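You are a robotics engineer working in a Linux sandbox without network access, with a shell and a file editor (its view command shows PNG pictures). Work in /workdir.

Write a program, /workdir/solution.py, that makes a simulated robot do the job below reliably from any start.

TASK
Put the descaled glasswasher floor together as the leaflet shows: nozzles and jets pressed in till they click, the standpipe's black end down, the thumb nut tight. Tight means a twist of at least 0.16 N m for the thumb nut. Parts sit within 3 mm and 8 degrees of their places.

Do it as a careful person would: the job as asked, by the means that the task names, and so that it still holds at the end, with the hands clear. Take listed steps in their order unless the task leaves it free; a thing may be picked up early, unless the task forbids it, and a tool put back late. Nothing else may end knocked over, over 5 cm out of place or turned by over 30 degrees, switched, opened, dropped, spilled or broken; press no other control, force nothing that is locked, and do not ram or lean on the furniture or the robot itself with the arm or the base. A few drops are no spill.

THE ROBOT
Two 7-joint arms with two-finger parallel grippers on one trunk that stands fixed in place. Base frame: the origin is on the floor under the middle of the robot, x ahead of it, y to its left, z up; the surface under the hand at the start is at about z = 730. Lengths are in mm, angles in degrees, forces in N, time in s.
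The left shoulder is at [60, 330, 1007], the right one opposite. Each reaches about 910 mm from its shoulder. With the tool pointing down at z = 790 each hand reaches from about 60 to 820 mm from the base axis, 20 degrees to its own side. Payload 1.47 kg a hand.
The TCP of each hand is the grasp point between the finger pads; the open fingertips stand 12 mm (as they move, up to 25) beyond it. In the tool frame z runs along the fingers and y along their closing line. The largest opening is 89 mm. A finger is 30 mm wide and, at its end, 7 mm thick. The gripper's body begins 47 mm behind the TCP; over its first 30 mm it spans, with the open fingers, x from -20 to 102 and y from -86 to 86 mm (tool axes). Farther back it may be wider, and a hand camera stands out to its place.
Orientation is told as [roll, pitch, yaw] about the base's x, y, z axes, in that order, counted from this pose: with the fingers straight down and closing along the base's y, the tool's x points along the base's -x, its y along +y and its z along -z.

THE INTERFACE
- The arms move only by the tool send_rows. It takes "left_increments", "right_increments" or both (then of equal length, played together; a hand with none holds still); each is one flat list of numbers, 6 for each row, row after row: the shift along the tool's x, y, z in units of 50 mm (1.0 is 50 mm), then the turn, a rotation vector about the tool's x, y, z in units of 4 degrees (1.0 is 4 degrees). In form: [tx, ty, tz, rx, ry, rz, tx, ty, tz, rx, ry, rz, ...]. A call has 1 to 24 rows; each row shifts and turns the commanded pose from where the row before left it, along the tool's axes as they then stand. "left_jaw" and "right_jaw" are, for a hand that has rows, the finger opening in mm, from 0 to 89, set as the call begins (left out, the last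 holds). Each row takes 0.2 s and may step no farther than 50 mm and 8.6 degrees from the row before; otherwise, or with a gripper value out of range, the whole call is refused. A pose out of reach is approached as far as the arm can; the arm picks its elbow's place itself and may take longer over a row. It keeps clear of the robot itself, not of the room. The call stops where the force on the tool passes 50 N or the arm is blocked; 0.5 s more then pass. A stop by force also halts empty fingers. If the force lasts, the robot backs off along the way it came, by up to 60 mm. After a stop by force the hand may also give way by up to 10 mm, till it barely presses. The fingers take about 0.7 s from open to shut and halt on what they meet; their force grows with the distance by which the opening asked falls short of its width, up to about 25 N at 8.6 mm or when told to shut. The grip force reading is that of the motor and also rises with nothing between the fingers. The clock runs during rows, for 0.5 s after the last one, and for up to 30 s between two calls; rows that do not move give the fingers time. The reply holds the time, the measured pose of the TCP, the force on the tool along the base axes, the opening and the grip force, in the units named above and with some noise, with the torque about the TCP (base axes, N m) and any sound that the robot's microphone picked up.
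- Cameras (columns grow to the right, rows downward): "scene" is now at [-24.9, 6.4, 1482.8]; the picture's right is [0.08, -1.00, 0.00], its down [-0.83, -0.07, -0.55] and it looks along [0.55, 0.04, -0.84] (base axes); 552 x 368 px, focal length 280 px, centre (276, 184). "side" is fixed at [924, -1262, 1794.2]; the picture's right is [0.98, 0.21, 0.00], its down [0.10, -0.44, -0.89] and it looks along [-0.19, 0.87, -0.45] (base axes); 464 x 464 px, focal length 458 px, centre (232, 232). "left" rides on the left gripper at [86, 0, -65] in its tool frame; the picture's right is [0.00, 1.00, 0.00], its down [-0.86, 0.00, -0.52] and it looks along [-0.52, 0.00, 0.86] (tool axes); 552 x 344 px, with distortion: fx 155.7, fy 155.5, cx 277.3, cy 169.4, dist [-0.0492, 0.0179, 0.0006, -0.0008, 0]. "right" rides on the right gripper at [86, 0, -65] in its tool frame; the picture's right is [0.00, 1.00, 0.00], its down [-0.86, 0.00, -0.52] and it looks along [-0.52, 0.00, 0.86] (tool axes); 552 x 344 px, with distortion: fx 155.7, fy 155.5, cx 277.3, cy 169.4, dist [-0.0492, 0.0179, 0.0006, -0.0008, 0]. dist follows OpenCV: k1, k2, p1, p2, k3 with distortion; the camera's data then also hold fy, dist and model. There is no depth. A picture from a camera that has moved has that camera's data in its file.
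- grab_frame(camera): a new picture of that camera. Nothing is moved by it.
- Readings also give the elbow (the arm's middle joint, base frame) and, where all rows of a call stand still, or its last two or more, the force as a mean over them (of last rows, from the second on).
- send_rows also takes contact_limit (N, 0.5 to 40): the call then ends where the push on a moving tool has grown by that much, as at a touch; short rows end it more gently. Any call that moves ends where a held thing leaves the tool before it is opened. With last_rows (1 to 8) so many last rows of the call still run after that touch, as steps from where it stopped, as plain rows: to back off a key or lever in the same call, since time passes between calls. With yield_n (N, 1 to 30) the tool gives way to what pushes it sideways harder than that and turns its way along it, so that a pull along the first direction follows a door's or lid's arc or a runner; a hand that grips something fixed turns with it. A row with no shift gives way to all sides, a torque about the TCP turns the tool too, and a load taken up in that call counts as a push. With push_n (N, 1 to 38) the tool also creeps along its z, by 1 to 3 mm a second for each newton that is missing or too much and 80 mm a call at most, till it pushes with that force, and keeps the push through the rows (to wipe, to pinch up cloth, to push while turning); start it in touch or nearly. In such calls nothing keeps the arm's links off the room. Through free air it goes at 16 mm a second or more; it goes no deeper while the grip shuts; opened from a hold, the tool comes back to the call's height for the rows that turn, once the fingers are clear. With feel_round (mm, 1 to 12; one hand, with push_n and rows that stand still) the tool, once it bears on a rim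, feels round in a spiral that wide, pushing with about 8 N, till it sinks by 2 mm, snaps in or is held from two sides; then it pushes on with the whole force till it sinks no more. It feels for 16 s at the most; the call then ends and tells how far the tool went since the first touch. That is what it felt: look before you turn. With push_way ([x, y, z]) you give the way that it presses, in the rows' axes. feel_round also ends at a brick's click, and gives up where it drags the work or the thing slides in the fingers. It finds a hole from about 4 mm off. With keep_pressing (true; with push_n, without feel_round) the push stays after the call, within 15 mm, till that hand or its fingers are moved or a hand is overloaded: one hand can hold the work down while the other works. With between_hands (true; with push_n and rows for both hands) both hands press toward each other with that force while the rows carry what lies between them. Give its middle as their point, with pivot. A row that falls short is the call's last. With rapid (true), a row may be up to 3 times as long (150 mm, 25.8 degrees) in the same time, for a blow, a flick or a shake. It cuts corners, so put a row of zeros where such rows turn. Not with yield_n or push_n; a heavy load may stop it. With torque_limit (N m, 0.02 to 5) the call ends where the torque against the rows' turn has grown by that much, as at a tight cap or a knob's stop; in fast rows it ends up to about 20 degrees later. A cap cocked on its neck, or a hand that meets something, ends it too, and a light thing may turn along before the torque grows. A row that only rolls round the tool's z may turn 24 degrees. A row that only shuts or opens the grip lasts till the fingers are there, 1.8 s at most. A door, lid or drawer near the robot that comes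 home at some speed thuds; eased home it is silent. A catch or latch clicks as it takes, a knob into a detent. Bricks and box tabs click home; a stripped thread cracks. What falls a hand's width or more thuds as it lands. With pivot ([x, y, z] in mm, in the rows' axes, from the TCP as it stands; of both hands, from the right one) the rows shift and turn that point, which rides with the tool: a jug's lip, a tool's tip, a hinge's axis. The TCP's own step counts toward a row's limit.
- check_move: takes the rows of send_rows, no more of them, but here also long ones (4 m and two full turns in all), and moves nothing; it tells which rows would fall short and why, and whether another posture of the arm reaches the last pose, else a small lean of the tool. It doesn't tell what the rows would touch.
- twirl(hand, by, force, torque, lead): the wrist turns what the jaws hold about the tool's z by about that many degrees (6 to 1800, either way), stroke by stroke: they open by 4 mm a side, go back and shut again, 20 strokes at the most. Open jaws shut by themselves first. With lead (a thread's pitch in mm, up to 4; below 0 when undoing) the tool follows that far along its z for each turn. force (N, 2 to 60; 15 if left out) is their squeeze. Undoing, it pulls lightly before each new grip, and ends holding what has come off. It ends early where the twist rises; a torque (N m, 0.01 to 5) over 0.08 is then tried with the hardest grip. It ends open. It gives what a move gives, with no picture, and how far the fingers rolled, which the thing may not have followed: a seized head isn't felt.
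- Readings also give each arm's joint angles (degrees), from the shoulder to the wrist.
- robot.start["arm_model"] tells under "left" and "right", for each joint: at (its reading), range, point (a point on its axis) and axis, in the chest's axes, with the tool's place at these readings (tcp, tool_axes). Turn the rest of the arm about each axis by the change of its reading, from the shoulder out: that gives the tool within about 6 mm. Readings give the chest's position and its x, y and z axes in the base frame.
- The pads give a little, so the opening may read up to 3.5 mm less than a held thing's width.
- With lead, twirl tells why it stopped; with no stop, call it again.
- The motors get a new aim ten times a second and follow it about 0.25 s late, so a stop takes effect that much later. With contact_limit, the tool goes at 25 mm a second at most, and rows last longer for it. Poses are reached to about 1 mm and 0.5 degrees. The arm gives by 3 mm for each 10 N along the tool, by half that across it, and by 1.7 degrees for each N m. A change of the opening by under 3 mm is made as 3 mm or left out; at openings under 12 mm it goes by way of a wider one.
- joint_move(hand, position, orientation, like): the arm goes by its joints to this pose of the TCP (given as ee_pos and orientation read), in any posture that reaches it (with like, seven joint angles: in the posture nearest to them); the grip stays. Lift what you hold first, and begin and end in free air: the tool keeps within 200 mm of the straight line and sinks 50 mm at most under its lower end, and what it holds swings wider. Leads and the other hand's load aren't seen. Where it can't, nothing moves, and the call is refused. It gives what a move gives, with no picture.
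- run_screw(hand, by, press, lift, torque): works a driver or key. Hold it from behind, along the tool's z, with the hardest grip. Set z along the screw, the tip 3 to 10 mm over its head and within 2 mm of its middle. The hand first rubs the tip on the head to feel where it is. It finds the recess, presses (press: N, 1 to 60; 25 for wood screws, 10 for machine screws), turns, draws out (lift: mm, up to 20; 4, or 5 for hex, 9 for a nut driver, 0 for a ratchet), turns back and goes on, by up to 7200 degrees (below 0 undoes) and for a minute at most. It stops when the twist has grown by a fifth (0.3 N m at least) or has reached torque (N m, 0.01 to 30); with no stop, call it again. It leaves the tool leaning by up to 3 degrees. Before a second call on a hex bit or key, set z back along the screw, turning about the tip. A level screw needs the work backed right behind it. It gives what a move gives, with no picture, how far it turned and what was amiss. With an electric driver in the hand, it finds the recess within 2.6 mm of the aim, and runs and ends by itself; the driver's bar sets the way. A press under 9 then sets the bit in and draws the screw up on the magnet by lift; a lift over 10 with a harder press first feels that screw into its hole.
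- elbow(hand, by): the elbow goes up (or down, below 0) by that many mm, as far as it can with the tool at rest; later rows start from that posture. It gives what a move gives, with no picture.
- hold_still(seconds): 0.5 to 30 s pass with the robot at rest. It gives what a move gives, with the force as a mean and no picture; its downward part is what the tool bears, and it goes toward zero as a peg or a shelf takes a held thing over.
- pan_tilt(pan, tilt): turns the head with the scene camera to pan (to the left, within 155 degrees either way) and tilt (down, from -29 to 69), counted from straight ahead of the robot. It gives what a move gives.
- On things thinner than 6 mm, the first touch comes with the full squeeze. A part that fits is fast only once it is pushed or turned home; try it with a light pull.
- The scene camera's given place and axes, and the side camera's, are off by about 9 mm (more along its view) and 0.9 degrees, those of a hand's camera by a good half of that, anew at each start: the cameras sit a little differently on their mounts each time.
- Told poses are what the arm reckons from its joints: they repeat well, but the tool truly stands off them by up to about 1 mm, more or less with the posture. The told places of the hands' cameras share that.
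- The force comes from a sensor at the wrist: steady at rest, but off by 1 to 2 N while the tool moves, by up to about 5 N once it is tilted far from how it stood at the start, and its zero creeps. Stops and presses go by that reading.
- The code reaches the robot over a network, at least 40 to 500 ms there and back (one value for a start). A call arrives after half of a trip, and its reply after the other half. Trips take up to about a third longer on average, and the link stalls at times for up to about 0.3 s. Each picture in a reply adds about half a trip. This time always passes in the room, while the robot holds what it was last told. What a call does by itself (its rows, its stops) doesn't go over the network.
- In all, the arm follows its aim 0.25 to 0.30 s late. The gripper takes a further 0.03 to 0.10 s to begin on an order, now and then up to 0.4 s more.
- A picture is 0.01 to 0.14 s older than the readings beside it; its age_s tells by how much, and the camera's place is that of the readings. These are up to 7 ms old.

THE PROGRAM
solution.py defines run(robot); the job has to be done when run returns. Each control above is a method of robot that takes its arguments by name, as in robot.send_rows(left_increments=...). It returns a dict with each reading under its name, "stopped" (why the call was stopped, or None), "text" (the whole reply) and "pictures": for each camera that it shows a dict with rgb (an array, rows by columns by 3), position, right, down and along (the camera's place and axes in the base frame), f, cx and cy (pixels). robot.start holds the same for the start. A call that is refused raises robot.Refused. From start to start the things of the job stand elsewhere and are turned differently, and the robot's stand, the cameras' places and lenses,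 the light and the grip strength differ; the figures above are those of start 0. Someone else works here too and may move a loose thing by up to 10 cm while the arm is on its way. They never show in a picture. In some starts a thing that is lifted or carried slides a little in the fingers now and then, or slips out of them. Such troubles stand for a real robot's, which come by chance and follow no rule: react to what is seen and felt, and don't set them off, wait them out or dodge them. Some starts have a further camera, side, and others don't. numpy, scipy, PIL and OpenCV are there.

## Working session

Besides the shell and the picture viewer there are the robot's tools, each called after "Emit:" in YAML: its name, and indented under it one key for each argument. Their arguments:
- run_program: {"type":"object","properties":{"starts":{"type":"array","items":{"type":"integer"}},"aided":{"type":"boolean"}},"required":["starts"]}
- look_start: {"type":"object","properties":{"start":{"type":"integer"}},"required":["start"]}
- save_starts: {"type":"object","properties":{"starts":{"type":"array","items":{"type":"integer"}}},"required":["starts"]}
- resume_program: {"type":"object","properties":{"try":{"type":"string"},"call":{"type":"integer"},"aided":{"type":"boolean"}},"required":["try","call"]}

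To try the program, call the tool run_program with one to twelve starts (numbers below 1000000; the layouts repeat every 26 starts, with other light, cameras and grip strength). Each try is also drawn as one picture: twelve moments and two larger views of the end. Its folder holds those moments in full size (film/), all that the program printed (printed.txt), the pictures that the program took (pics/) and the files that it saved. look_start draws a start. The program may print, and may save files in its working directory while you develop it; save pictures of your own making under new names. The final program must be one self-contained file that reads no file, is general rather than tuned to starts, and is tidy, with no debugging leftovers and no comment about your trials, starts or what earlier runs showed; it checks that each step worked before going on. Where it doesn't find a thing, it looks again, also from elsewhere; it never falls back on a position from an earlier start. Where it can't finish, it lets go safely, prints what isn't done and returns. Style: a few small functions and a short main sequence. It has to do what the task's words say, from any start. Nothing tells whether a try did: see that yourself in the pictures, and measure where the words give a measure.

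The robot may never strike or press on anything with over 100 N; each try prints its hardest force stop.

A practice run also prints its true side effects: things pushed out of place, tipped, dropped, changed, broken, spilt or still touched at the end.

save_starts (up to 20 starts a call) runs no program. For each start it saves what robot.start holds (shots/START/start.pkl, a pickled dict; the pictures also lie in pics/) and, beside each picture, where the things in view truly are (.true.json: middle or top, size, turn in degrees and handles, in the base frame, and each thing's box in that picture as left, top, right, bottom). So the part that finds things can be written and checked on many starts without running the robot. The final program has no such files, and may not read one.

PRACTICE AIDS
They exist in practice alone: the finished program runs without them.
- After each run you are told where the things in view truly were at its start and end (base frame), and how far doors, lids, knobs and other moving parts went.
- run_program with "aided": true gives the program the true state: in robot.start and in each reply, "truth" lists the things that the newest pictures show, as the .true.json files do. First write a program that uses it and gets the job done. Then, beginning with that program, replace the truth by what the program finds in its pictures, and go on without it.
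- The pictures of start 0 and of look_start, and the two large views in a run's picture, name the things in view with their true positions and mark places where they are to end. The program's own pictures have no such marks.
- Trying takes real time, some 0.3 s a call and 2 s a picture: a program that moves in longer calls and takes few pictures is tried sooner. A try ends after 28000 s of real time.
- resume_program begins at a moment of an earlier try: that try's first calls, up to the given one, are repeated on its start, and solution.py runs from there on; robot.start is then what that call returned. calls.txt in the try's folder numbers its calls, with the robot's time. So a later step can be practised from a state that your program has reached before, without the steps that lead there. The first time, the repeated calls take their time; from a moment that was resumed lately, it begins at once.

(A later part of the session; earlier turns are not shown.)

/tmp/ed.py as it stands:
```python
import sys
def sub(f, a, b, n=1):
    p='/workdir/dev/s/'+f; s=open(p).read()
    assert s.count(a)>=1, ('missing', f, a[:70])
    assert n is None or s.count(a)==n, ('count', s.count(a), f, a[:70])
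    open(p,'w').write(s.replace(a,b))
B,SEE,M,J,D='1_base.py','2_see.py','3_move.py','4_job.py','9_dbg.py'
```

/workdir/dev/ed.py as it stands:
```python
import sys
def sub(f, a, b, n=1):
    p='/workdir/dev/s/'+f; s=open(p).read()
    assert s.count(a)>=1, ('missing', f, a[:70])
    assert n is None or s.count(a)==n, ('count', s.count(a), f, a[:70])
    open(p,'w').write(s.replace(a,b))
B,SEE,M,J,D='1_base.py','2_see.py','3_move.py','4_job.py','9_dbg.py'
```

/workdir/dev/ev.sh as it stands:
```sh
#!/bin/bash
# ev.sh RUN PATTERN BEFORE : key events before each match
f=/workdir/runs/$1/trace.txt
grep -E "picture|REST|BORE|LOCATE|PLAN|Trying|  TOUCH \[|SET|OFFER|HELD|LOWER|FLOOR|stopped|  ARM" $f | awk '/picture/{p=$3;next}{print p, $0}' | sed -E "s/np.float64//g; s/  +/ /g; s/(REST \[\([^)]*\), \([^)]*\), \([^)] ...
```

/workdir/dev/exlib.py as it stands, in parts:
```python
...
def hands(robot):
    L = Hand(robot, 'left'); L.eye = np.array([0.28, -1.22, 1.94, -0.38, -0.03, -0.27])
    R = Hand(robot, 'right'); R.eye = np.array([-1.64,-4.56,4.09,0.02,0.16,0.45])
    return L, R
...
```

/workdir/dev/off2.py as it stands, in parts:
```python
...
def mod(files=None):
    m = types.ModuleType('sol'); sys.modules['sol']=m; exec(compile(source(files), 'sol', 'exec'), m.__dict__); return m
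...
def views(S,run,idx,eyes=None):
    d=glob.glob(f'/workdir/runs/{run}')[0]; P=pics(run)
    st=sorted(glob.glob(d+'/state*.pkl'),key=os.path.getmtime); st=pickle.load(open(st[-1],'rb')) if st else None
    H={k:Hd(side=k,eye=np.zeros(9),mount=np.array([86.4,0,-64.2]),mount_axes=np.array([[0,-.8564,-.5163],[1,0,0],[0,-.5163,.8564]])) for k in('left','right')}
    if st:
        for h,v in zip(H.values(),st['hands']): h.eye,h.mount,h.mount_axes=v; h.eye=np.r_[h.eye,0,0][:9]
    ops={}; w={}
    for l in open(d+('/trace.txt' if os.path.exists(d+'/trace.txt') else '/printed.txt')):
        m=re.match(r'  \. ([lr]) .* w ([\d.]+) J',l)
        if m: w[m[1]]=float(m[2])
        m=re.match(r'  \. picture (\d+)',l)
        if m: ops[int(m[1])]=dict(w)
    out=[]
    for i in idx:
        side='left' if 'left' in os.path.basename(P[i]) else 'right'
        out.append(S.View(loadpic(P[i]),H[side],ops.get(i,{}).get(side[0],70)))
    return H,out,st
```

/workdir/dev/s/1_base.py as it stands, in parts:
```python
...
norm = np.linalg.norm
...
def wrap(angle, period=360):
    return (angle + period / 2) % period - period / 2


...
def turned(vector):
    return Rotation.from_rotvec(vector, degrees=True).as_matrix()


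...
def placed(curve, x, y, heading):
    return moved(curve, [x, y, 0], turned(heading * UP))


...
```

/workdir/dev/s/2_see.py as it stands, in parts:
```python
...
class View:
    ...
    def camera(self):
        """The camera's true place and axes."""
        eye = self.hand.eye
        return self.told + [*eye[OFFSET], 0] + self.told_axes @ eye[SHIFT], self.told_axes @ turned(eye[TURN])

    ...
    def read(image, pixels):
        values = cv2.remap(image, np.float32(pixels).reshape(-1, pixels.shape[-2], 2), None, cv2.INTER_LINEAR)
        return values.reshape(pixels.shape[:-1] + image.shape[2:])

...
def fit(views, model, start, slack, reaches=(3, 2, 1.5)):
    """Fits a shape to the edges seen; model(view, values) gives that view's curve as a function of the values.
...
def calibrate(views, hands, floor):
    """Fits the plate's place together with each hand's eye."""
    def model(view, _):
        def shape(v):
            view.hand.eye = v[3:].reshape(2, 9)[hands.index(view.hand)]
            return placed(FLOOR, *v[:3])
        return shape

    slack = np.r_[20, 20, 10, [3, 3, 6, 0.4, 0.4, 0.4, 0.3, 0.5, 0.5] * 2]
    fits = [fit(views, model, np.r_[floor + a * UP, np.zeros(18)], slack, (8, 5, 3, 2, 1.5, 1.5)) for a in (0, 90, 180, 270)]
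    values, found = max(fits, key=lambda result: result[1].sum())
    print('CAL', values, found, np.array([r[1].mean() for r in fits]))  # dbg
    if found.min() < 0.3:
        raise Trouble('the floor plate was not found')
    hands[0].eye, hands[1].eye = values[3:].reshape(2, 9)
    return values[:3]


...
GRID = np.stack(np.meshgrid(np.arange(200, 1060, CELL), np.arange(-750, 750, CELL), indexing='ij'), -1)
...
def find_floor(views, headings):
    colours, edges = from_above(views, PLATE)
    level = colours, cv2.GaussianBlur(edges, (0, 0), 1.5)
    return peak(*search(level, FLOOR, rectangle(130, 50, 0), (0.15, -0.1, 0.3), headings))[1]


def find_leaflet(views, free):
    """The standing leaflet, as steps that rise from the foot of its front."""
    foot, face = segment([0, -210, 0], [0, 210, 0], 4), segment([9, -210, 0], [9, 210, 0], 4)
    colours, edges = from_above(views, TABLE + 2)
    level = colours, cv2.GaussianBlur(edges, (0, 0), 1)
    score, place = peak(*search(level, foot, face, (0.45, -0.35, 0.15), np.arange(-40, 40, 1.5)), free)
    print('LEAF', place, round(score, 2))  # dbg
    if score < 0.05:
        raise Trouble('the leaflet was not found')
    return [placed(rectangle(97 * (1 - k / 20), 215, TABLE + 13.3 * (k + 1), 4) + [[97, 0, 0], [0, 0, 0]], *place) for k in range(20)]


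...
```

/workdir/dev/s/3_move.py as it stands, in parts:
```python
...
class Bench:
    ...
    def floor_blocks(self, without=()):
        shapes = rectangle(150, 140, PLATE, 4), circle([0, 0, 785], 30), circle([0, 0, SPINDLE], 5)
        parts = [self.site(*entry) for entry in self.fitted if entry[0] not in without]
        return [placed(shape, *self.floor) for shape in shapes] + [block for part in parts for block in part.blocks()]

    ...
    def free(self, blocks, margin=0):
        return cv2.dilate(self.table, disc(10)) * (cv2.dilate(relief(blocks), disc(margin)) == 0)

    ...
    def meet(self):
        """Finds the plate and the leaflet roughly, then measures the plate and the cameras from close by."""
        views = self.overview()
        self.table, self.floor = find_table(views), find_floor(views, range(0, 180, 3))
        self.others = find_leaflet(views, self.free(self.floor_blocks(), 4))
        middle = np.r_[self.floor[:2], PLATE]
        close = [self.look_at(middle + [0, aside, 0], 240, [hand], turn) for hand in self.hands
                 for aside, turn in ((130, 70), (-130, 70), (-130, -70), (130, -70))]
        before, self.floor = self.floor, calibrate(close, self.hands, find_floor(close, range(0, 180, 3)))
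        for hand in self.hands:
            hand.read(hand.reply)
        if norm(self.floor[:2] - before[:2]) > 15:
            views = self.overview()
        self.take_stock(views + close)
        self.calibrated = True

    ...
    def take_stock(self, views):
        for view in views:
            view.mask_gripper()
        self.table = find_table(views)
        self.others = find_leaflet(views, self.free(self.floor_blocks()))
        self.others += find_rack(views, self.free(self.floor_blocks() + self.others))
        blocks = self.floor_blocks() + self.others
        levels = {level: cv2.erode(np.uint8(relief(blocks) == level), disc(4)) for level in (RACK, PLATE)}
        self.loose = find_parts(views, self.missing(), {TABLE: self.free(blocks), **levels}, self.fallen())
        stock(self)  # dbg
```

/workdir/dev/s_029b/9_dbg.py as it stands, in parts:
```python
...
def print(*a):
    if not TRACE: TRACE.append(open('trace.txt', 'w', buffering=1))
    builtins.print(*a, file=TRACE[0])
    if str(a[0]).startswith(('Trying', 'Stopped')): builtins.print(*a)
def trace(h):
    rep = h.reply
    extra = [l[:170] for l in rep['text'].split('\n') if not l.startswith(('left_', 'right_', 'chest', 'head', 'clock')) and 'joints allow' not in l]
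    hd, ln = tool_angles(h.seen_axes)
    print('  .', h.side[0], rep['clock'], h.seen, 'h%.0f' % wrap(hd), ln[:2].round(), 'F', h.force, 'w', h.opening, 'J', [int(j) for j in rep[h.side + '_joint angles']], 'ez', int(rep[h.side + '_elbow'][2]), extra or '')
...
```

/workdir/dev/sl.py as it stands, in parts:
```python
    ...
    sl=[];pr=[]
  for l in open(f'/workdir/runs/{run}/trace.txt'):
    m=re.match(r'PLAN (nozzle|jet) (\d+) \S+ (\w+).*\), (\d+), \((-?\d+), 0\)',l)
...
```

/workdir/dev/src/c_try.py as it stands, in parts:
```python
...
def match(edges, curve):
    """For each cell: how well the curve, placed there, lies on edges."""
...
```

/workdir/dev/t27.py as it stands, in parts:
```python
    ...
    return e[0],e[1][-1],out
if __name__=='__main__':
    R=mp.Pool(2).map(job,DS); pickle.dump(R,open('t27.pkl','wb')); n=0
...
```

View /tmp/a.png

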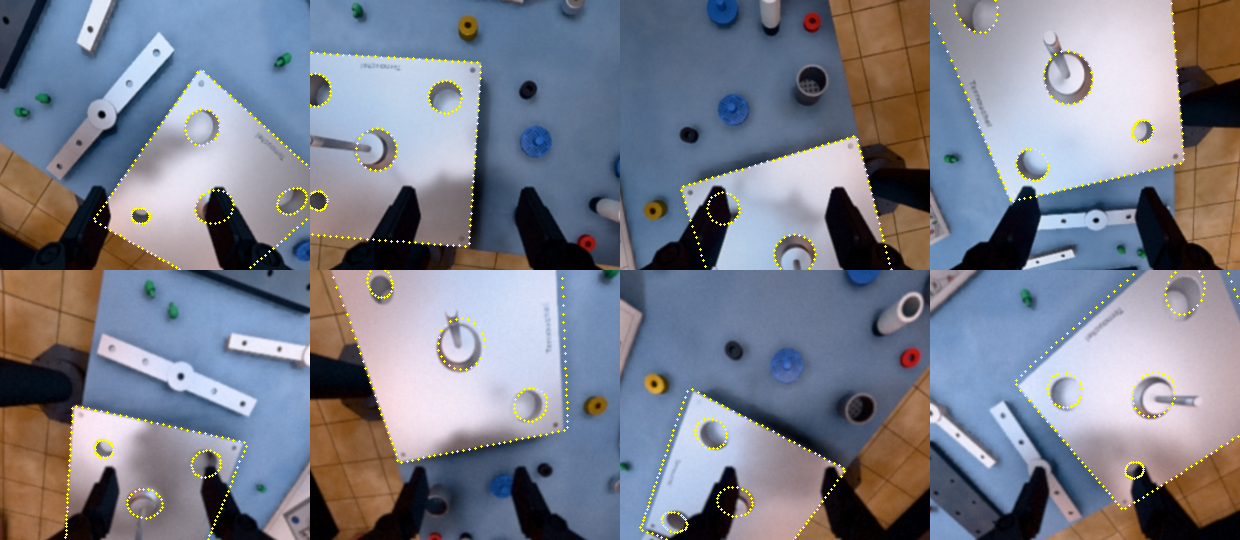

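```bash
cd /workdir/dev; grep -h "^CAL" ../runs/030_*/trace.txt | sed -E 's/ +/ /g' | cut -c1-210; cat > t34.py <<'E'
from off2 import *
import multiprocessing as mp, time
S=mod(); S.print=lambda *a:None
def calidx(run):
    pic=0
    for l in open(f'/workdir/runs/{run}/trace.txt'):
        m=re.match(r'  \. picture (\d+)',l)
        if m: pic=int(m[1])
        if l.startswith('CAL'): return range(pic-7,pic+1)
def cal(V,hands,floor,reaches):
    def model(view,_):
        def shape(v):
            view.hand.eye=v[3:].reshape(2,9)[hands.index(view.hand)]
            return S.placed(S.FLOOR,*v[:3])
        return shape
    slack=np.r_[20,20,10,[3,3,6,.4,.4,.4,.3,.5,.5]*2]
    return S.fit(V,model,np.r_[floor,np.zeros(18)],slack,reaches)
SCH=eval(sys.argv[1])
def job(a):
    run,seed=a; H,V,st=views(S,run,calidx(run)); hands=list(H.values()); true=st['floor']
    rng=np.random.default_rng(seed)
    if seed:
      for h in hands:
        sh=rng.normal(size=3)*[5,5,10]; tu=rng.normal(size=3)*.8
        for v in V:
            if v.hand is h:
                p,ax=v.camera(); v.told=p+ax@sh; v.told_axes=ax@S.turned(tu)
    for h in hands: h.eye=np.zeros(9)
    f0=S.find_floor(V,range(0,180,3)); f0[2]=true[2]+S.wrap(f0[2]-true[2],90); out=[]
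    for r in SCH:
        t=time.time(); v,f=cal(V,hands,f0,r); out.append((round(float(f.min()),2),round(float(np.linalg.norm(v[:2]-true[:2])),1),round(time.time()-t,1)))
        if not seed: print(v,f)
    return run,seed,(f0-true).round(),out
if __name__=='__main__':
    jobs=[('030_start25',0)]+[(f'030_start{s}',k+1) for k,s in enumerate([17,18,30,32,21,22,23,24,27,33,6]*2)]
    for r in mp.Pool(2).imap(job,jobs): print(*r)
E
time python3 t34.py "[(8,5,3,2,1.5,1.5),(14,12,10,8,6,5,4,3,2,1.5,1.5),(8,8,8,8,5,5,3,2,1.5,1.5)]"
```

```text
CAL [555.19 7.68 272.6 6.27 -3.22 -11.13 -0.36 -0.24 -0.66 0.23 -2.13 -0.41 2.28 -1.72 -0.49 0.68 0.3 -0.17 0.02 0.11 0.42] [0.92 0.92 0.83 0.81 0.86 0.92 1. 0.9 ] [0.68 0.28 0.9 0.26]
CAL [538.61 -95.2 276.07 4.14 3.71 -1.03 0.13 0.77 -0.29 0.2 -0.33 0.06 0.68 2.26 -8.61 0.17 0.42 -0.38 0.09 0.73 -0.06] [0.92 0.93 0.9 0.9 0.83 0.9 0.94 0.93] [0.7 0.25 0.91 0.26]
CAL [ 614.54 -150.63 270.01 -2.71 -0.4 -13.59 -0.02 0.5 -0.47 0.02 0.29 0.32 1.47 -0.02 -2.04 0.06 -0.09 -0.35 0.27 -0.29 -0.32] [0.97 0.95 0.94 0.95 0.82 0.87 0.93 0.89] [0.68 0.26 0.92 0.31]
CAL [443.88 -74.47 93.32 -0.56 1.73 6.88 -0.28 -0.12 0.08 0.15 -0.45 0.18 5.86 -4.54 4.1 -0.36 -0.01 -0.34 0.16 0.42 -0.18] [0.87 0.93 0.96 0.79 0.81 0.93 0.95 0.88] [0.89 0.3 0.66 0.35]
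CAL [659.66 -37.67 271.02 6.47 0.29 -8.98 -0.42 -0.04 -0.37 0.08 -0.32 -0.36 -0.58 -0.15 9.97 0.06 -0.23 0.17 0.1 0.33 0.36] [0.9 0.95 0.88 0.92 0.89 0.91 0.92 0.89] [0.68 0.31 0.91 0.14]
CAL [615.85 44.56 268.59 2.26 -3.13 -1.71 -0.28 -0.22 -0.42 0.19 -0.04 0.42 1.42 -1.86 4.05 -0.07 0.19 -0.26 0.15 0.04 -0.41] [0.87 0.95 0.9 0.9 0.88 0.92 0.95 0.91] [0.69 0.33 0.91 0.32]
CAL [568.13 -83.96 93.83 -0.55 7.43 5.6 -0.82 0.06 -0.33 0.05 3.94 -0.85 -2.46 -1.3 -7.68 -0.14 0.01 0.14 -0.22 -0.06 0.29] [0.91 0.95 0.9 0.88 0.5 0.45 0.38 0.4 ] [0.67 0.19 0.55 0.23]
CAL [614.89 50.47 270.03 -2.16 -0.8 -5.5 0.44 0.46 -0.18 0.09 -1.62 -0.23 1.07 -2.66 0.38 -0.09 -0.16 -0.26 0.1 0.15 0.23] [0.9 0.94 0.91 0.85 0.89 0.91 1. 0.93] [0.7 0.32 0.92 0.31]
CAL [551.74 -39.93 271.35 3.7 -1.22 -1.26 0.05 0.29 0.32 0.11 1.06 0.04 1.58 -0.54 10.13 0.07 0.34 -0.46 0.24 -0.23 -0.04] [0.93 0.87 0.93 0.93 0.83 0.85 0.95 0.91] [0.69 0.26 0.9 0.24]
CAL [502.74 4.9 2.74 -2.29 -2.92 -1.75 -0.06 0.64 -0.12 0.06 0.18 0.47 1.02 -3.11 -7.7 -0.14 -0.33 -0.05 0.11 -0.18 -0.49] [0.95 0.94 0.92 0.72 0.89 0.92 0.94 0.88] [0.89 0.33 0.65 0.34]
CAL [695.32 -9.35 185. 6.51 -0.51 -0.23 0.73 0.6 -0. 0.2 -0.24 -0.3 6.62 7.41 -8.02 0.44 0. -0.07 0.08 1.01 0.82] [0.89 0.9 0.8 0.87 0.9 0.89 0.96 0.93] [0.46 0.28 0.89 0.28]
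CAL [503. 3.85 2.62 1.97 1.49 5.66 0.13 -0.05 -0.33 0.01 -0.09 -0.88 -0.98 -3.04 -9.53 -0.29 -0.05 0.36 0.19 0.09 0.28] [0.87 0.95 0.91 0.96 0.93 0.91 0.91 0.89] [0.92 0.26 0.68 0.28]
[567.72 -83.41  93.84  -0.6    7.47   5.6   -0.81   0.06  -0.33   0.05   3.52  -0.29  -2.44  -1.2   -8.37  -0.11   0.01   0.15  -0.21  -0.07   0.85] [0.93 0.95 0.95 0.88 0.52 0.44 0.39 0.39]
[564.33 -83.98  93.88  -0.59   7.49   5.62  -0.8    0.06  -0.35   0.06   0.1   -0.85  -1.02  -0.78 -16.06  -0.01  -0.28   0.08   0.17  -0.09   0.29] [0.92 0.95 0.94 0.88 0.81 0.96 0.94 0.9 ]
[564.33 -83.98  93.88  -0.59   7.48   5.62  -0.8    0.06  -0.35   0.05   0.1   -0.86  -1.02  -0.81 -16.08  -0.02  -0.28   0.08   0.17  -0.1    0.29] [0.93 0.95 0.94 0.88 0.81 0.95 0.94 0.9 ]
030_start25 0 [8. 1. 0.] [(0.39, 2.2, 2.6), (0.81, 2.1, 2.7), (0.81, 2.1, 1.8)]
030_start17 1 [-3.  0.  0.] [(0.8, 0.0, 1.7), (0.81, 0.0, 2.6), (0.82, 0.0, 2.2)]
030_start18 2 [-7.  5. -0.] [(0.84, 0.0, 1.2), (0.84, 0.0, 2.9), (0.84, 0.0, 2.2)]
030_start30 3 [-12.  -6.   2.] [(0.08, 15.1, 3.2), (0.83, 0.0, 3.1), (0.04, 15.1, 2.2)]
030_start32 4 [ 1.  3. -3.] [(0.71, 0.0, 10.1), (0.71, 0.0, 16.9), (0.71, 0.0, 3.2)]
030_start21 5 [-1. -7. -0.] [(0.82, 0.0, 12.1), (0.82, 0.0, 12.8), (0.82, 0.0, 3.5)]
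030_start22 6 [-2. -4.  3.] [(0.79, 0.0, 3.5), (0.79, 0.0, 13.4), (0.79, 0.0, 10.8)]
030_start23 7 [-2.  4. -1.] [(0.89, 0.0, 2.0), (0.89, 0.0, 12.3), (0.89, 0.0, 10.8)]
030_start24 8 [4. 1. 1.] [(0.88, 0.0, 1.4), (0.88, 0.0, 1.6), (0.88, 0.0, 2.5)]
030_start27 9 [  1. -12.  -0.] [(0.06, 11.2, 3.3), (0.86, 0.0, 7.9), (0.16, 9.3, 5.5)]
030_start33 10 [ 1. -5.  1.] [(0.87, 0.0, 6.2), (0.87, 0.0, 2.3), (0.87, 0.0, 2.0)]
030_start6 11 [-11.  -4.   0.] [(0.13, 8.4, 1.1), (0.87, 0.0, 1.3), (0.13, 8.4, 3.3)]
030_start17 12 [-3.  6.  0.] [(0.81, 0.0, 1.7), (0.81, 0.0, 2.6), (0.82, 0.0, 7.1)]
030_start18 13 [ -9. -11.  -0.] [(0.07, 16.9, 7.2), (0.84, 0.0, 1.0), (0.06, 10.7, 15.6)]
030_start30 14 [-8. -2.  2.] [(0.06, 10.8, 17.4), (0.08, 10.6, 26.8), (0.09, 10.6, 14.1)]
030_start32 15 [-1.  3.  0.] [(0.71, 0.0, 9.5), (0.71, 0.0, 14.8), (0.71, 0.0, 14.0)]
030_start21 16 [-1. -1. -0.] [(0.82, 0.0, 1.5), (0.81, 0.0, 1.1), (0.82, 0.0, 0.8)]
030_start22 17 [ 0.  2. -0.] [(0.78, 0.0, 1.1), (0.78, 0.0, 2.6), (0.79, 0.0, 2.1)]
030_start23 18 [-2. -2. -1.] [(0.89, 0.0, 2.2), (0.89, 0.0, 2.5), (0.89, 0.0, 0.9)]
030_start24 19 [ 0.  1. -2.] [(0.88, 0.0, 1.2), (0.88, 0.0, 2.1), (0.89, 0.0, 2.1)]
030_start27 20 [ 5.  6. -0.] [(0.16, 8.5, 1.8), (0.36, 0.3, 4.3), (0.17, 8.5, 2.2)]
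030_start33 21 [9. 1. 1.] [(0.87, 0.0, 1.2), (0.87, 0.0, 1.4), (0.87, 0.0, 3.8)]
030_start6 22 [ 7. -4.  0.] [(0.87, 0.0, 3.3), (0.87, 0.0, 0.7), (0.87, 0.0, 0.7)]
real	3m23.750s
user	6m44.662s
sys	0m0.581s
```

```bash
cd /workdir/dev; export OMP_NUM_THREADS=1 OPENBLAS_NUM_THREADS=1; sed -i 's/\]\*2)\]$/]*4)]/; s/        if not seed: print(v,f)//; s/    for r in mp.Pool(2).imap(job,jobs): print(\*r)/    R=mp.Pool(2).map(job,jobs); A=np.array([r[3] for r in R]); print("fails",(A[...,0]<.6).sum(0),"of",len(A),"time",A[...,2].mean(0))/' t34.py; time python3 t34.py "[(14,12,10,8,6,5,4,3,2,1.5,1.5),np.geomspace(22,1.3,14),np.geomspace(30,1.3,16),np.geomspace(40,1.3,20)]"
```

```text
fails [4 1 2 2] of 45 time [0.81 0.96 1.14 1.47]
real	2m27.276s
user	4m38.455s
sys	0m1.234s
```

```bash
cd /workdir/dev; python3 - <<'E'
from ed import *
sub(SEE,"slack, (8, 5, 3, 2, 1.5, 1.5)) for a in (0, 90, 180, 270)]","slack, np.geomspace(22, 1.3, 14)) for a in (0, 90, 180, 270)]")
sub(SEE,"if found.min() < 0.3:","if found.min() < 0.55:")
sub(SEE,'''def find_leaflet(views, free):
    """The standing leaflet, as steps that rise from the foot of its front."""''','''def find_leaflet(views, free, floor):
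    """The leaflet that stands behind the work, as steps that rise from the foot of its front."""''')
sub(SEE,"np.arange(-40, 40, 1.5)), free)","np.arange(-40, 40, 1.5)), free * (GRID[..., 0] > floor[0]))")
sub(M,"find_leaflet(views, self.free(self.floor_blocks(), 4))","find_leaflet(views, self.free(self.floor_blocks(), 4), self.floor)")
sub(M,"find_leaflet(views, self.free(self.floor_blocks()))","find_leaflet(views, self.free(self.floor_blocks()), self.floor)")
sub(M,"middle + [0, aside, 0], 240, [hand], turn)","middle + [0, aside, 0], 210 + 30 * (self.rounds % 4), [hand], turn)")
E
grep -h "^LEAF" ../runs/030_*/trace.txt | awk '{printf "%s ", $0} END {print ""}' | sed -E 's/LEAF//g; s/ +/ /g'; ./ev.sh 030_start21 "Trying" 14; ./ev.sh 030_start23 "Trying" 12
```

```text
 [772. -48. 3.5] 0.45 [776. -46. 5.] 0.54 [774. -44. 5.] 0.45 [ 820. -234. 3.5] 0.34 [ 832. -220. 3.5] 0.52 [ 818. -256. 5.] 0.46 [ 820. -254. 5.] 0.59 [ 820. -252. 5.] 0.54 [ 818. -258. 5.] 0.43 [ 822. -260. 5.] 0.53 [ 720. -136. -1.] 0.46 [ 722. -136. -1.] 0.54 [890. 32. 8.] 0.26 [878. 34. 6.5] 0.53 [880. 34. 6.5] 0.53 [856. 122. -1.] 0.45 [854. 122. -1.] 0.45 [856. 122. -1.] 0.48 [ 418. -174. 0.5] 0.3 [406. 40. 0.5] 0.3 [858. -68. -2.5] 0.26 [850. -72. -2.5] 0.39 [848. -78. -2.5] 0.46 [850. -72. -4.] 0.45 [850. -70. -2.5] 0.5 [848. -74. -2.5] 0.46 [848. -76. -2.5] 0.47 [848. -78. -2.5] 0.48 [848. -76. -2.5] 0.46 [848. -76. -2.5] 0.47 [848. -76. -2.5] 0.47 [836. 174. -13.] 0.44 [836. 174. -13.] 0.46 [838. 176. -13.] 0.47 [818. 6. 3.5] 0.48 [814. 2. 3.5] 0.5 [772. -4. 5.] 0.37 [774. -6. 5.] 0.41 [774. -4. 5.] 0.4 [774. -2. 5.] 0.46 [ 408. -206. 0.5] 0.25 [898. 14. -2.5] 0.47 [898. 16. -2.5] 0.45 [774. -8. 3.5] 0.3 [774. -6. 5.] 0.49 [774. -4. 5.] 0.53 [774. -4. 5.] 0.53 
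26 LOCATE strainer lid 0 [ 637.12 -398.12 -0. ] [0.56] 730.0
26 PLANS [(0.9)]
26 PLAN strainer lid 0 right lean 0 h 0 gap 16 0.0 ((0.9), 0, (100, -85), 15)
27 LOCATE strainer lid 0 [ 637.96 -398.91 -0. ] [0.63] 730.0
28 HELD strainer lid [ 1.86 -0.34] [0.27]
28 FLOOR [-0.38 0.54 0.26] [0.75]
28 . r 309.9 [ 528.61 -251.02 814.3 ] h15 [-0. -0.] F [ 0.2 0.4 -0.3] w 13.2 ["stopped in row 3 (right hand): TOUCH
28 LOWER [ 0.64 -0.21 6.4 ] [ 0.2 0.4 -0.3]
28 . r 328.3 [ 528.41 -248.52 814.2 ] h17 [-0. -0.] F [0.3 0.1 0.2] w 13.2 ["stopped in row 2 (right hand): TOUCH
28 LOWER [0.54 0.19 6.31] [0.3 0.1 0.2]
28 . r 346.8 [ 528.61 -248.72 813.8 ] h20 [-1. -1.] F [-0.4 0.1 0.8] w 13.2 ["stopped in row 2 (right hand): TOUCH
28 LOWER [ 0.09 -0.12 5.92] [-0.4 0.1 0.8]
28 . r 365.3 [ 527.91 -251.22 813.5 ] h20 [-1. -1.] F [-0.9 0.5 0.8] w 13.2 ["stopped in row 2 (right hand): TOUCH
28 LOWER [ 0.09 -0.12 5.63] [-0.9 0.5 0.8]
28 Trying again: the strainer lid does not go down
28 SET DOWN 520.0 -350.0 0
28 . r 399.1 [ 518.31 -349.12 773.9 ] h0 [-0. 0.] F [-0.3 0.3 -0.9] w 13.2 ["stopped in row 5 (right hand): TOUCH
34 REFLOOR [-0.05 -0.62 -0.12] [0. 0. 0.87 0. 0.86 0.85]
35 LOCATE strainer lid 0 [ 517.86 -347.77 -0. ] [0.68] 730.0
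35 PLANS [(0.9)]
35 PLAN strainer lid 0 right lean 0 h 0 gap 16 0.0 ((0.9), 0, (100, -85), 15)
36 LOCATE strainer lid 0 [ 518.45 -348.75 -0. ] [0.62] 730.0
36 Trying again: the fingers missed the strainer lid
--
81 . l 1043.5 [530.29 139.82 836. ] h90 [-45. 0.] F [ 0.5 0.6 -0.4] w 6.9 ["stopped in row 10 (right hand): TOUCH
82 OFFERED [-0.9 -2.52] [0.68]
83 HELD jet [0.34 0.62] [0.63]
83 . r 1065.8 [ 613.01 -150.92 905.3 ] h30 [ 5. -9.] F [-1. -0.1 0.2] w 13.9 ["stopped in row 7 (right hand): TOUCH
83 TOUCH [-0.14 0.82 -0.44] [-1. -0.1 0.2]
84 HELD jet [-0.49 -0.29] [0.6]
84 ARM [ 614.36 -151.45 300.15 -0.16] [0.92
85 REST [13. 14. 3. 3. 35. 19. 18. 18. 23. 33.]
85 LOCATE jet 90 [554.38 176.55 17.4 ] [0.87] 730.0
85 PLANS [(39.6), (17.1), (45.5)]
85 PLAN jet 90 left lean 40 h 17 gap 10 3.6 None
86 REST [32. 36. 6. 6. 63. 44. 42. 43. 56. 35.]
86 LOCATE jet 90 [554.1 176.63 16.8 ] [0.87] 730.0
86 . l 1122.9 [552.29 181.62 762.8 ] h-73 [-38. -11.] F [ 0.1 -0.2 0.1] w 30.0 ["stopped in row 7 (left hand): TOUCH
86 Trying again: the fingers met something at the jet
26 PLAN strainer lid 0 right lean 0 h 345 gap 16 0.0 ((0.9), 0, (-100, -85), 30)
27 LOCATE strainer lid 0 [ 632.11 -540.66 -0. ] [0.6] 730.0
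28 HELD strainer lid [ 4.15 -0.26] [0.63]
28 FLOOR [ 0.31 -0.3 -0.05] [0.71]
28 . r 256.1 [570.23 59.16 817.8 ] h30 [0. 0.] F [-0.3 -0.1 0.4] w 13.2 ["stopped in row 3 (right hand): TOUCH
28 LOWER [ 0.83 0.33 10.19] [-0.3 -0.1 0.4]
28 . r 272.5 [564.73 52.66 818. ] h31 [ 0. -0.] F [-0.7 0. 1.5] w 13.2 ["stopped in row 2 (right hand): TOUCH
28 LOWER [-0.34 0.48 10.45] [-0.7 0. 1.5]
28 . r 290.8 [565.43 54.06 818. ] h30 [ 1. -1.] F [-0.5 0. 1.6] w 13.2 ["stopped in row 2 (right hand): TOUCH
28 LOWER [-0.13 0.56 10.47] [-0.5 0. 1.6]
28 . r 309.0 [565.53 53.06 818.1 ] h30 [ 1. -1.] F [ 0.1 -0.2 0.8] w 13.2 ["stopped in row 2 (right hand): TOUCH
28 LOWER [-0.69 -0.77 10.55] [ 0.1 -0.2 0.8]
28 Trying again: the strainer lid does not go down
```

```bash
cd /workdir/dev; f(){ sed -E 's/ J \[[^]]*\] ez [0-9]+//; s/; the commanded pose.*//; s/the force on the tool changed by as much as was asked/TOUCH/' | cut -c1-230; }; grep -B7 -A9 -m1 "picture 28" ../runs/030_start21/trace.txt | f; echo; grep -B5 -m1 "missed the strainer" ../runs/030_start21/trace.txt | f; echo;  grep -B7 -A9 -m1 "picture 28" ../runs/030_start23/trace.txt | f; cat crop.py | head -20; grep -h "HELD strainer" ../runs/030*/trace.txt | sed 's/.*lid//' | tr '\n' ' '
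```

```text
  . r 299.4 [ 638.11 -398.42  797.9 ] h0 [0. 0.] F [ 0.1  0.5 -0.7] w 30.4 
  . r 301.6 [ 638.31 -399.22  768.  ] h0 [-0.  0.] F [ 0.2  0.4 -0.8] w 30.4 
  . r 302.9 [ 638.31 -399.02  767.9 ] h0 [-0.  0.] F [ 0.3  0.5 -0.6] w 13.5 
  WAY 0 50 0
  . r 304.8 [ 529.01 -250.12  880.  ] h15 [-0. -0.] F [ 0.2  0.6 -0.7] w 13.5 
  . r 306.1 [ 530.11 -249.92  828.9 ] h15 [-0. -0.] F [ 0.4  0.4 -0.7] w 13.2 
  . r 307.2 [ 530.41 -250.22  829.3 ] h15 [-0. -0.] F [ 0.3  0.3 -0.9] w 13.2 
  . picture 28
  HELD strainer lid [ 1.86 -0.34] [0.27]
  FLOOR [-0.38  0.54  0.26] [0.75]
  . r 308.6 [ 528.11 -250.52  817.8 ] h15 [-0. -0.] F [ 0.5  0.6 -0.5] w 13.2 
  . r 309.9 [ 528.61 -251.02  814.3 ] h15 [-0. -0.] F [ 0.2  0.4 -0.3] w 13.2 ["stopped in row 3 (right hand): TOUCH
  LOWER [ 0.64 -0.21  6.4 ] [ 0.2  0.4 -0.3]
  . r 327.2 [ 527.91 -248.62  814.2 ] h17 [-1. -0.] F [ 1.6 -4.7  6.9] w 13.2 ['the right tool went since the first touch: [-1.3, 1.8, 0.0]']
  . r 328.3 [ 528.41 -248.52  814.2 ] h17 [-0. -0.] F [0.3 0.1 0.2] w 13.2 ["stopped in row 2 (right hand): TOUCH
  LOWER [0.54 0.19 6.31] [0.3 0.1 0.2]
  . r 345.6 [ 528.41 -248.52  813.7 ] h20 [-1. -1.] F [0.4 1.4 6.8] w 13.2 ['the right tool went since the first touch: [-0.5, -0.1, -0.4]']

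  LOCATE strainer lid 0 [ 518.45 -348.75   -0.  ] [0.62] 730.0
  . r 464.5 [ 518.61 -348.32  797.8 ] h0 [-0. -0.] F [-0.4  0.3 -0.6] w 30.0 
  . r 466.4 [ 518.51 -347.82  767.9 ] h0 [-0. -0.] F [-0.2  0.3 -0.8] w 30.0 
  . r 467.8 [ 518.61 -347.72  767.7 ] h0 [-0. -0.] F [-0.3  0.3 -0.7] w 0.0 
  . r 469.3 [ 518.61 -347.72  767.7 ] h0 [-0. -0.] F [-0.3  0.3 -0.7] w 24.1 
Trying again: the fingers missed the strainer lid

  . r 245.7 [ 632.23 -540.84  767.6 ] h-15 [ 0. -0.] F [-0.1  0.   0.4] w 29.5 
  . r 247.1 [ 632.13 -540.84  767.6 ] h-15 [ 0. -0.] F [-0.2 -0.2  0.4] w 13.5 
  WAY 25 50 0
  . r 248.1 [ 632.43 -541.24  792.7 ] h-15 [ 0. -0.] F [ 0.  -0.1  0.1] w 13.5 
  . r 251.6 [573.53  60.56 879.1 ] h30 [0. 0.] F [-0.6  0.3 -0.5] w 13.2 
  . r 252.8 [573.83  60.86 829.2 ] h30 [0. 0.] F [-0.2 -0.1  0. ] w 13.2 
  . r 253.8 [573.83  60.96 829.6 ] h30 [0. 0.] F [-0.1  0.1  0.3] w 13.2 
  . picture 28
  HELD strainer lid [ 4.15 -0.26] [0.63]
  FLOOR [ 0.31 -0.3  -0.05] [0.71]
  . r 254.9 [570.23  58.76 818.6 ] h30 [0. 0.] F [0.2 0.3 1. ] w 13.2 
  . r 256.1 [570.23  59.16 817.8 ] h30 [0. 0.] F [-0.3 -0.1  0.4] w 13.2 ["stopped in row 3 (right hand): TOUCH
  LOWER [ 0.83  0.33 10.19] [-0.3 -0.1  0.4]
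  . r 271.4 [564.93  52.16 817.7 ] h31 [ 0. -1.] F [ 2.  -0.6  8.8] w 13.2 ['the right tool went since the first touch: [-5.7, -7.1, 0.4]']
  . r 272.5 [564.73  52.66 818.  ] h31 [ 0. -0.] F [-0.7  0.   1.5] w 13.2 ["stopped in row 2 (right hand): TOUCH
  LOWER [-0.34  0.48 10.45] [-0.7  0.   1.5]
  . r 289.7 [565.53  53.56 817.8 ] h30 [ 0. -1.] F [-0.2 -2.3  9.1] w 13.2 ['the right tool went since the first touch: [0.3, 0.7, -0.2]']
# crop.py RUN:idx:cx:cy:half ... 
from off2 import *
from PIL import Image
ims=[]
for a in sys.argv[1:]:
    run,idx,cx,cy,h=a.split(':'); P=pics(run); cx,cy,h=int(cx),int(cy),int(h)
    for i in map(int,idx.split(',')):
        im=np.array(Image.open(P[i]).convert('RGB').crop((cx-h,cy-h,cx+h,cy+h)).resize((340,340),Image.BICUBIC)); cv2.putText(im,run[-8:]+' '+str(i),(4,16),0,0.5,(255,255,0),1); ims.append(im)
if os.path.exists('/tmp/a.png'): os.remove('/tmp/a.png')
sheet(ims,cols=min(4,len(ims)))
 [-0.03 -0.44] [0.63]  [ 0.2  -1.14] [0.68]  [-0.45 -0.69] [0.69]  [-0.31  0.16] [0.75]  [-0.33  0.06] [0.61]  [ 1.86 -0.34] [0.27]  [ 0.19 -0.07] [0.51]  [ 0.31 -1.93] [0.7]  [-0.46 -1.11] [0.68]  [ 0.54 -1.14] [0.67]  [ 4.15 -0.26] [0.63]  [ 0.81 -0.41] [0.71]  [0.51 0.28] [0.71]  [1.63 0.36] [0.64]  [0.72 0.05] [0.61]  [-0.29  0.59] [0.88]  [ 1.58 -0.68] [0.63]  [-0.09  0.35] [0.83]  [1.06 0.26] [0.73]  [ 1.37 -0.6 ] [0.56]  [-0.21  0.02] [0.78]  [-0.02  0.42] [0.55]  [ 0.66 -1.57] [0.64]  [ 5.94 -0.72] [0.51] 
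```

```bash
cd /workdir/dev; python3 crop.py 030_start21:28:277:210:60 030_start23:28:277:210:60 030_start22:24:277:210:60 030_start21:36:277:170:60; grep -n "HELD strainer" -B1 ../runs/030_start22/trace.txt
```

```text
191-  . picture 25
192:  HELD strainer lid [ 0.31 -1.93] [0.7]
--
222-  . picture 28
223:  HELD strainer lid [-0.46 -1.11] [0.68]
```

View /tmp/a.png

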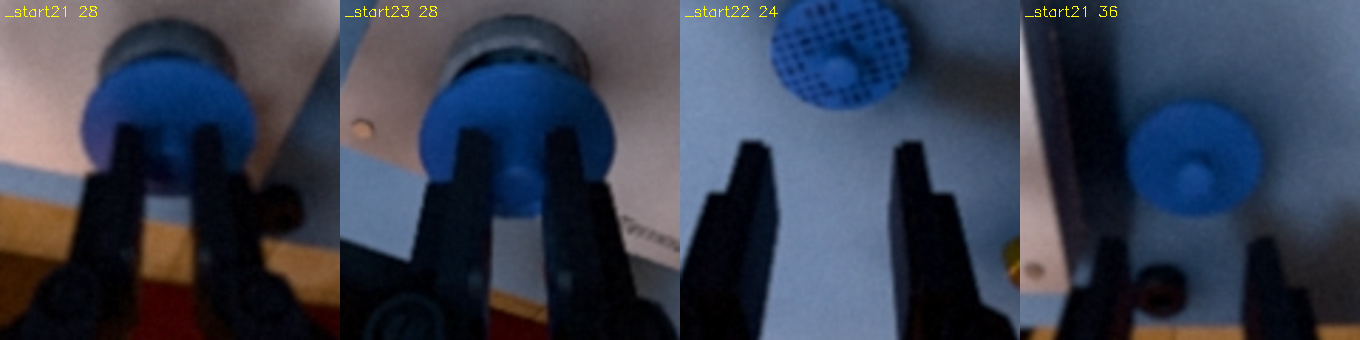

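```bash
cd /workdir/dev; f(){ sed -E 's/ J \[[^]]*\] ez [0-9]+//; s/; the commanded pose.*//; s/the force on the tool changed by as much as was asked/TOUCH/' | cut -c1-200; }; grep -A60 "met something" ../runs/030_start21/trace.txt | grep -E "PLAN|LOCATE|SET" | f; for s in 24 6; do echo == $s; grep -B9 "missed the jet" ../runs/030_start$s/trace.txt | f; done; grep -h "FELT" ../runs/030*/trace.txt | awk '{printf "%.1f ", $2}'; echo;  grep -h "  TOUCH \[" ../runs/030_*/trace.txt | awk '{gsub(/[\[\]]/," "); printf "%.1f ", $4}'
```

```text
  LOCATE jet 90 [554.38 176.65  16.62] [0.85] 730.0
PLANS [np.float64(39.7), np.float64(17.2), np.float64(45.5)]
PLAN jet 90 left lean 40 h 17 gap 10 3.6 None
  LOCATE jet 90 [553.89 177.07  12.47] [0.74] 730.0
SET DOWN 560.0 130.0 90
  LOCATE jet 90 [558.76 129.16  93.59] [0.94] 730.0
PLANS [np.float64(1.8)]
PLAN jet 90 left lean 0 h 94 gap 16 0.7 (np.float64(1.1), 10, (112, 0), np.float64(390.14652426723495))
== 24
  FELT 0.7307519135819576 [-0.03  1.11 -0.63]
  . r 864.0 [589.74 104.69 935.7 ] h0 [45.  0.] F [ 1.2  0.6 -1.9] w 0.0 
  . r 865.6 [589.04 105.49 935.1 ] h-4 [ 45. -11.] F [ 1.1  0.6 -1.5] w 38.0 
  . r 867.0 [589.04 105.49 934.9 ] h-4 [ 45. -11.] F [ 1.1  0.5 -1.5] w 38.0 
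  . picture 61
  OFFERED [ 0.54 -0.91] [0.76]
  . r 869.8 [588.74 122.49 917.2 ] h-4 [ 45. -11.] F [ 1.1  0.3 -1.4] w 38.0 
  . r 871.5 [589.44 120.99 919.3 ] h-4 [ 45. -11.] F [-0.2 -2.2  2. ] w 0.0 
  . r 873.3 [588.54 122.19 916.3 ] h-4 [ 44. -11.] F [ 1.   0.4 -1.6] w 23.9 
Trying again: the fingers missed the jet
== 6
  FELT -0.8234741149669655 [-1.2   0.91 -0.93]
  . r 759.8 [619.69 105.88 875.  ] h0 [45.  0.] F [ 0.1  0.4 -0.5] w 0.0 
  . r 760.9 [620.09 105.48 874.9 ] h-4 [ 45. -11.] F [ 0.3 -0.1 -0.4] w 38.0 
  . r 762.0 [619.89 105.78 874.8 ] h-4 [ 45. -11.] F [ 0.   0.4 -0.4] w 38.0 
  . picture 61
  OFFERED [-0.76 -0.72] [0.75]
  . r 764.1 [618.49 122.68 856.6 ] h-4 [ 45. -11.] F [ 0.1  0.  -0.3] w 38.0 
  . r 765.4 [618.79 121.58 858.8 ] h-4 [ 45. -11.] F [-1.4 -2.4  3.3] w 0.0 
  . r 767.0 [618.59 123.48 857.1 ] h-4 [ 45. -11.] F [ 0.1 -0.4 -0.1] w 24.0 
Trying again: the fingers missed the jet
--
  FELT 0.012392010623503749 [-1.2   0.99 -1.37]
  . r 1185.6 [620.89 105.08 874.8 ] h0 [45. -0.] F [-0.2  0.2 -0.6] w 0.0 
  . r 1186.9 [620.79 105.38 875.6 ] h-4 [ 44. -11.] F [0.1 0.3 0.1] w 38.0 
  . r 1188.0 [620.99 105.38 875.4 ] h-4 [ 44. -11.] F [ 0.3  0.3 -0.1] w 38.0 
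  . picture 89
  OFFERED [-0.1  -0.24] [0.74]
  . r 1190.0 [620.59 122.48 858.3 ] h-4 [ 44. -11.] F [ 0.6 -0.1  0.1] w 38.0 
  . r 1191.6 [621.19 120.88 858.5 ] h-4 [ 44. -11.] F [-0.4 -2.4  2.4] w 0.0 
  . r 1192.9 [620.59 122.58 857.8 ] h-4 [ 44. -11.] F [ 0.4 -0.2 -0.3] w 24.0 
Trying again: the fingers missed the jet
0.4 -1.1 0.7 -1.3 -1.1 -0.6 0.1 1.3 -0.2 -0.1 1.4 1.4 -0.5 -0.2 0.3 0.6 -0.3 -0.8 -0.7 0.0 -0.7 0.7 0.7 2.5 1.0 1.0 2.6 -1.8 0.0 0.2 1.2 1.2 1.6 0.1 0.9 1.3 0.9 0.9 0.4 0.8 1.5 0.5 -0.6 -1.0 -0.8 -0.9 -1.4 -1.3 0.0 -1.1 
0.9 0.3 0.0 0.2 0.7 0.6 0.3 0.5 0.2 -0.0 -0.2 -0.1 1.7 1.2 1.3 0.9 -0.1 -0.0 -0.0 0.5 -0.4 -0.2 0.8 0.7 -0.1 -0.1 -0.1 -0.0 1.1 1.0 1.3 2.2 -0.1 -0.1 0.3 -0.0 1.4 1.9 1.9 2.1 -0.0 -0.2 0.0 -0.2 1.9 1.5 2.3 1.8 0.1 0.0 -0.1 -0.0 1.8 1.8 1.1 1.3 -0.2 0.0 -0.1 -0.0 2.4 2.4 2.3 2.3 -0.3 -0.6 -0.1 0.2 1.1 0.9 2.2 1.2 -0.0 0.2 0.4 0.1 2.0 1.2 0.6 0.9 -0.1 -0.1 -0.2 1.9 2.2 1.0 0.9 0.1 
```

```bash
cd /workdir/dev; cat > ho.py <<'E'
import re,sys,glob,numpy as np
np.set_printoptions(precision=1,suppress=True)
def row(l):
    m=re.match(r'  \. ([lr]) [\d.]+ \[(.*?)\] h(\S+) \[(.*?)\] F \[(.*?)\] w (\S+)',l)
    return m and (m[1],np.array(m[2].split(),float),np.array(m[4].split(),float),np.array(m[5].split(),float),float(m[6]),'stopped' in l)
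for f in sorted(glob.glob(f'/workdir/runs/{sys.argv[1]}*/trace.txt')):
    L=open(f).read().split('\n')
    for i,l in enumerate(L):
        if l.startswith('  OFFERED'):
            a,b=row(L[i+1]),row(L[i+2]); ax=np.array([0,-.707,.707]); s=np.array([0,.707,.707])
            t=next((x for x in L[i:i+40] if x.startswith(('  TOUCH [','Trying'))),'')
            felt=next((x for x in L[i-8:i] if x.startswith('  FELT')),'  FELT 0').split()[1]
            t=t.split('[')[1].split(']')[0].split()[2] if '[' in t else 'MISS'
            print(f.split('/')[-2][9:],'lean',int(abs(a[2][1])),'felt %.1f'%float(felt),'off',l.split('[')[1][:-2],'stop' if a[5] else '','back %.1f side %.1f'%((b[1]-a[1])@ax,(b[1]-a[1])@s),'F %.1f %.1f'%((b[3]-a[3])@ax,(b[3]-a[3])@s),'w',b[4],'touch',t)
E
python3 ho.py 030 | sort -k3,3n -s | awk 'NR%2==1 || /MISS/'
```

```text
17 lean 0 felt 0.4 off  1.95 -0.33  back 0.4 side 0.5 F 0.2 1.3 w 18.1 touch 0.86
17 lean 11 felt 0.7 off  1.1  -0.97  back 0.3 side 0.1 F 0.4 0.6 w 14.1 touch 0.64
17 lean 11 felt -1.1 off  1.37 -0.28  back -0.1 side 0.2 F 0.9 1.3 w 13.7 touch MISS
18 lean 11 felt 0.1 off  0.82 -0.81  back 0.1 side 0.1 F 0.2 0.4 w 14.0 touch 1.67
18 lean 11 felt -0.2 off  0.3  -0.57  back -0.1 side 0.1 F 0.8 0.1 w 14.0 touch 1.34
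21 lean 11 felt 1.4 off -0.9  -2.52  back 0.1 side 0.1 F -0.9 0.9 w 13.9 touch -0.44
21 lean 11 felt -0.5 off  0.22 -2.61  back 0.1 side -0.1 F 0.4 -0.1 w 13.9 touch 0.76
22 lean 11 felt 0.3 off -0.13 -1.75  back 0.2 side 0.2 F 0.3 0.7 w 13.9 touch 1.13
22 lean 11 felt -0.3 off  0.84 -1.46  back 0.4 side -0.1 F 0.6 0.4 w 13.9 touch 1.3
23 lean 11 felt -0.7 off 1.78 0.08  back 0.1 side 0.3 F 0.1 0.2 w 14.0 touch 1.4
23 lean 11 felt -0.7 off 0.75 0.2   back 0.2 side 0.1 F 0.3 0.1 w 14.0 touch 1.91
24 lean 11 felt 0.7 off  0.54 -0.91  back 2.5 side 0.4 F 4.2 0.6 w 0.0 touch MISS
24 lean 11 felt 1.0 off  0.58 -1.5   back 0.2 side -0.2 F 0.0 0.0 w 14.0 touch 1.46
24 lean 11 felt 2.6 off  0.55 -1.05  back 0.6 side 0.4 F 0.1 0.4 w 14.0 touch 1.84
27 lean 11 felt 0.0 off 1.61 0.61  back -0.2 side -0.2 F -0.1 0.1 w 14.1 touch 1.81
27 lean 11 felt 1.2 off  0.78 -0.35  back -0.1 side -0.5 F 0.0 0.0 w 14.1 touch 1.28
30 lean 11 felt 1.6 off -0.45 -0.52  back 0.2 side -0.2 F 0.1 -0.1 w 13.9 touch 2.42
30 lean 11 felt 0.9 off 1.32 0.46  back 0.1 side 0.1 F 0.3 0.1 w 13.9 touch 2.32
32 lean 11 felt 0.9 off -0.   -0.06  back 0.0 side -0.1 F 0.1 -0.2 w 14.0 touch 0.92
32 lean 11 felt 0.4 off 1.46 2.12  back -0.1 side -0.1 F -0.0 -0.1 w 14.0 touch MISS
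33 lean 11 felt 1.5 off 0.24 0.56  back 0.3 side -0.0 F 0.4 0.4 w 13.9 touch 1.96
33 lean 11 felt -1.0 off 0.83 0.27  back 0.2 side -0.1 F 0.2 0.5 w 13.9 touch 0.86
6 lean 11 felt -0.8 off -0.76 -0.72  back 2.3 side 0.8 F 4.2 0.8 w 0.0 touch MISS
6 lean 11 felt -0.9 off  1.16 -0.1   back 0.4 side 0.7 F 0.5 0.6 w 13.6 touch 2.22
6 lean 11 felt -1.3 off -0.69 -0.61  back 0.3 side 0.4 F 0.7 0.8 w 14.0 touch 0.86
6 lean 11 felt 0.0 off -0.1  -0.24  back 1.3 side -1.0 F 3.3 -0.0 w 0.0 touch MISS
6 lean 11 felt -1.1 off -0.02 -0.29  back -0.1 side 0.4 F 0.5 0.1 w 14.0 touch 0.15
```

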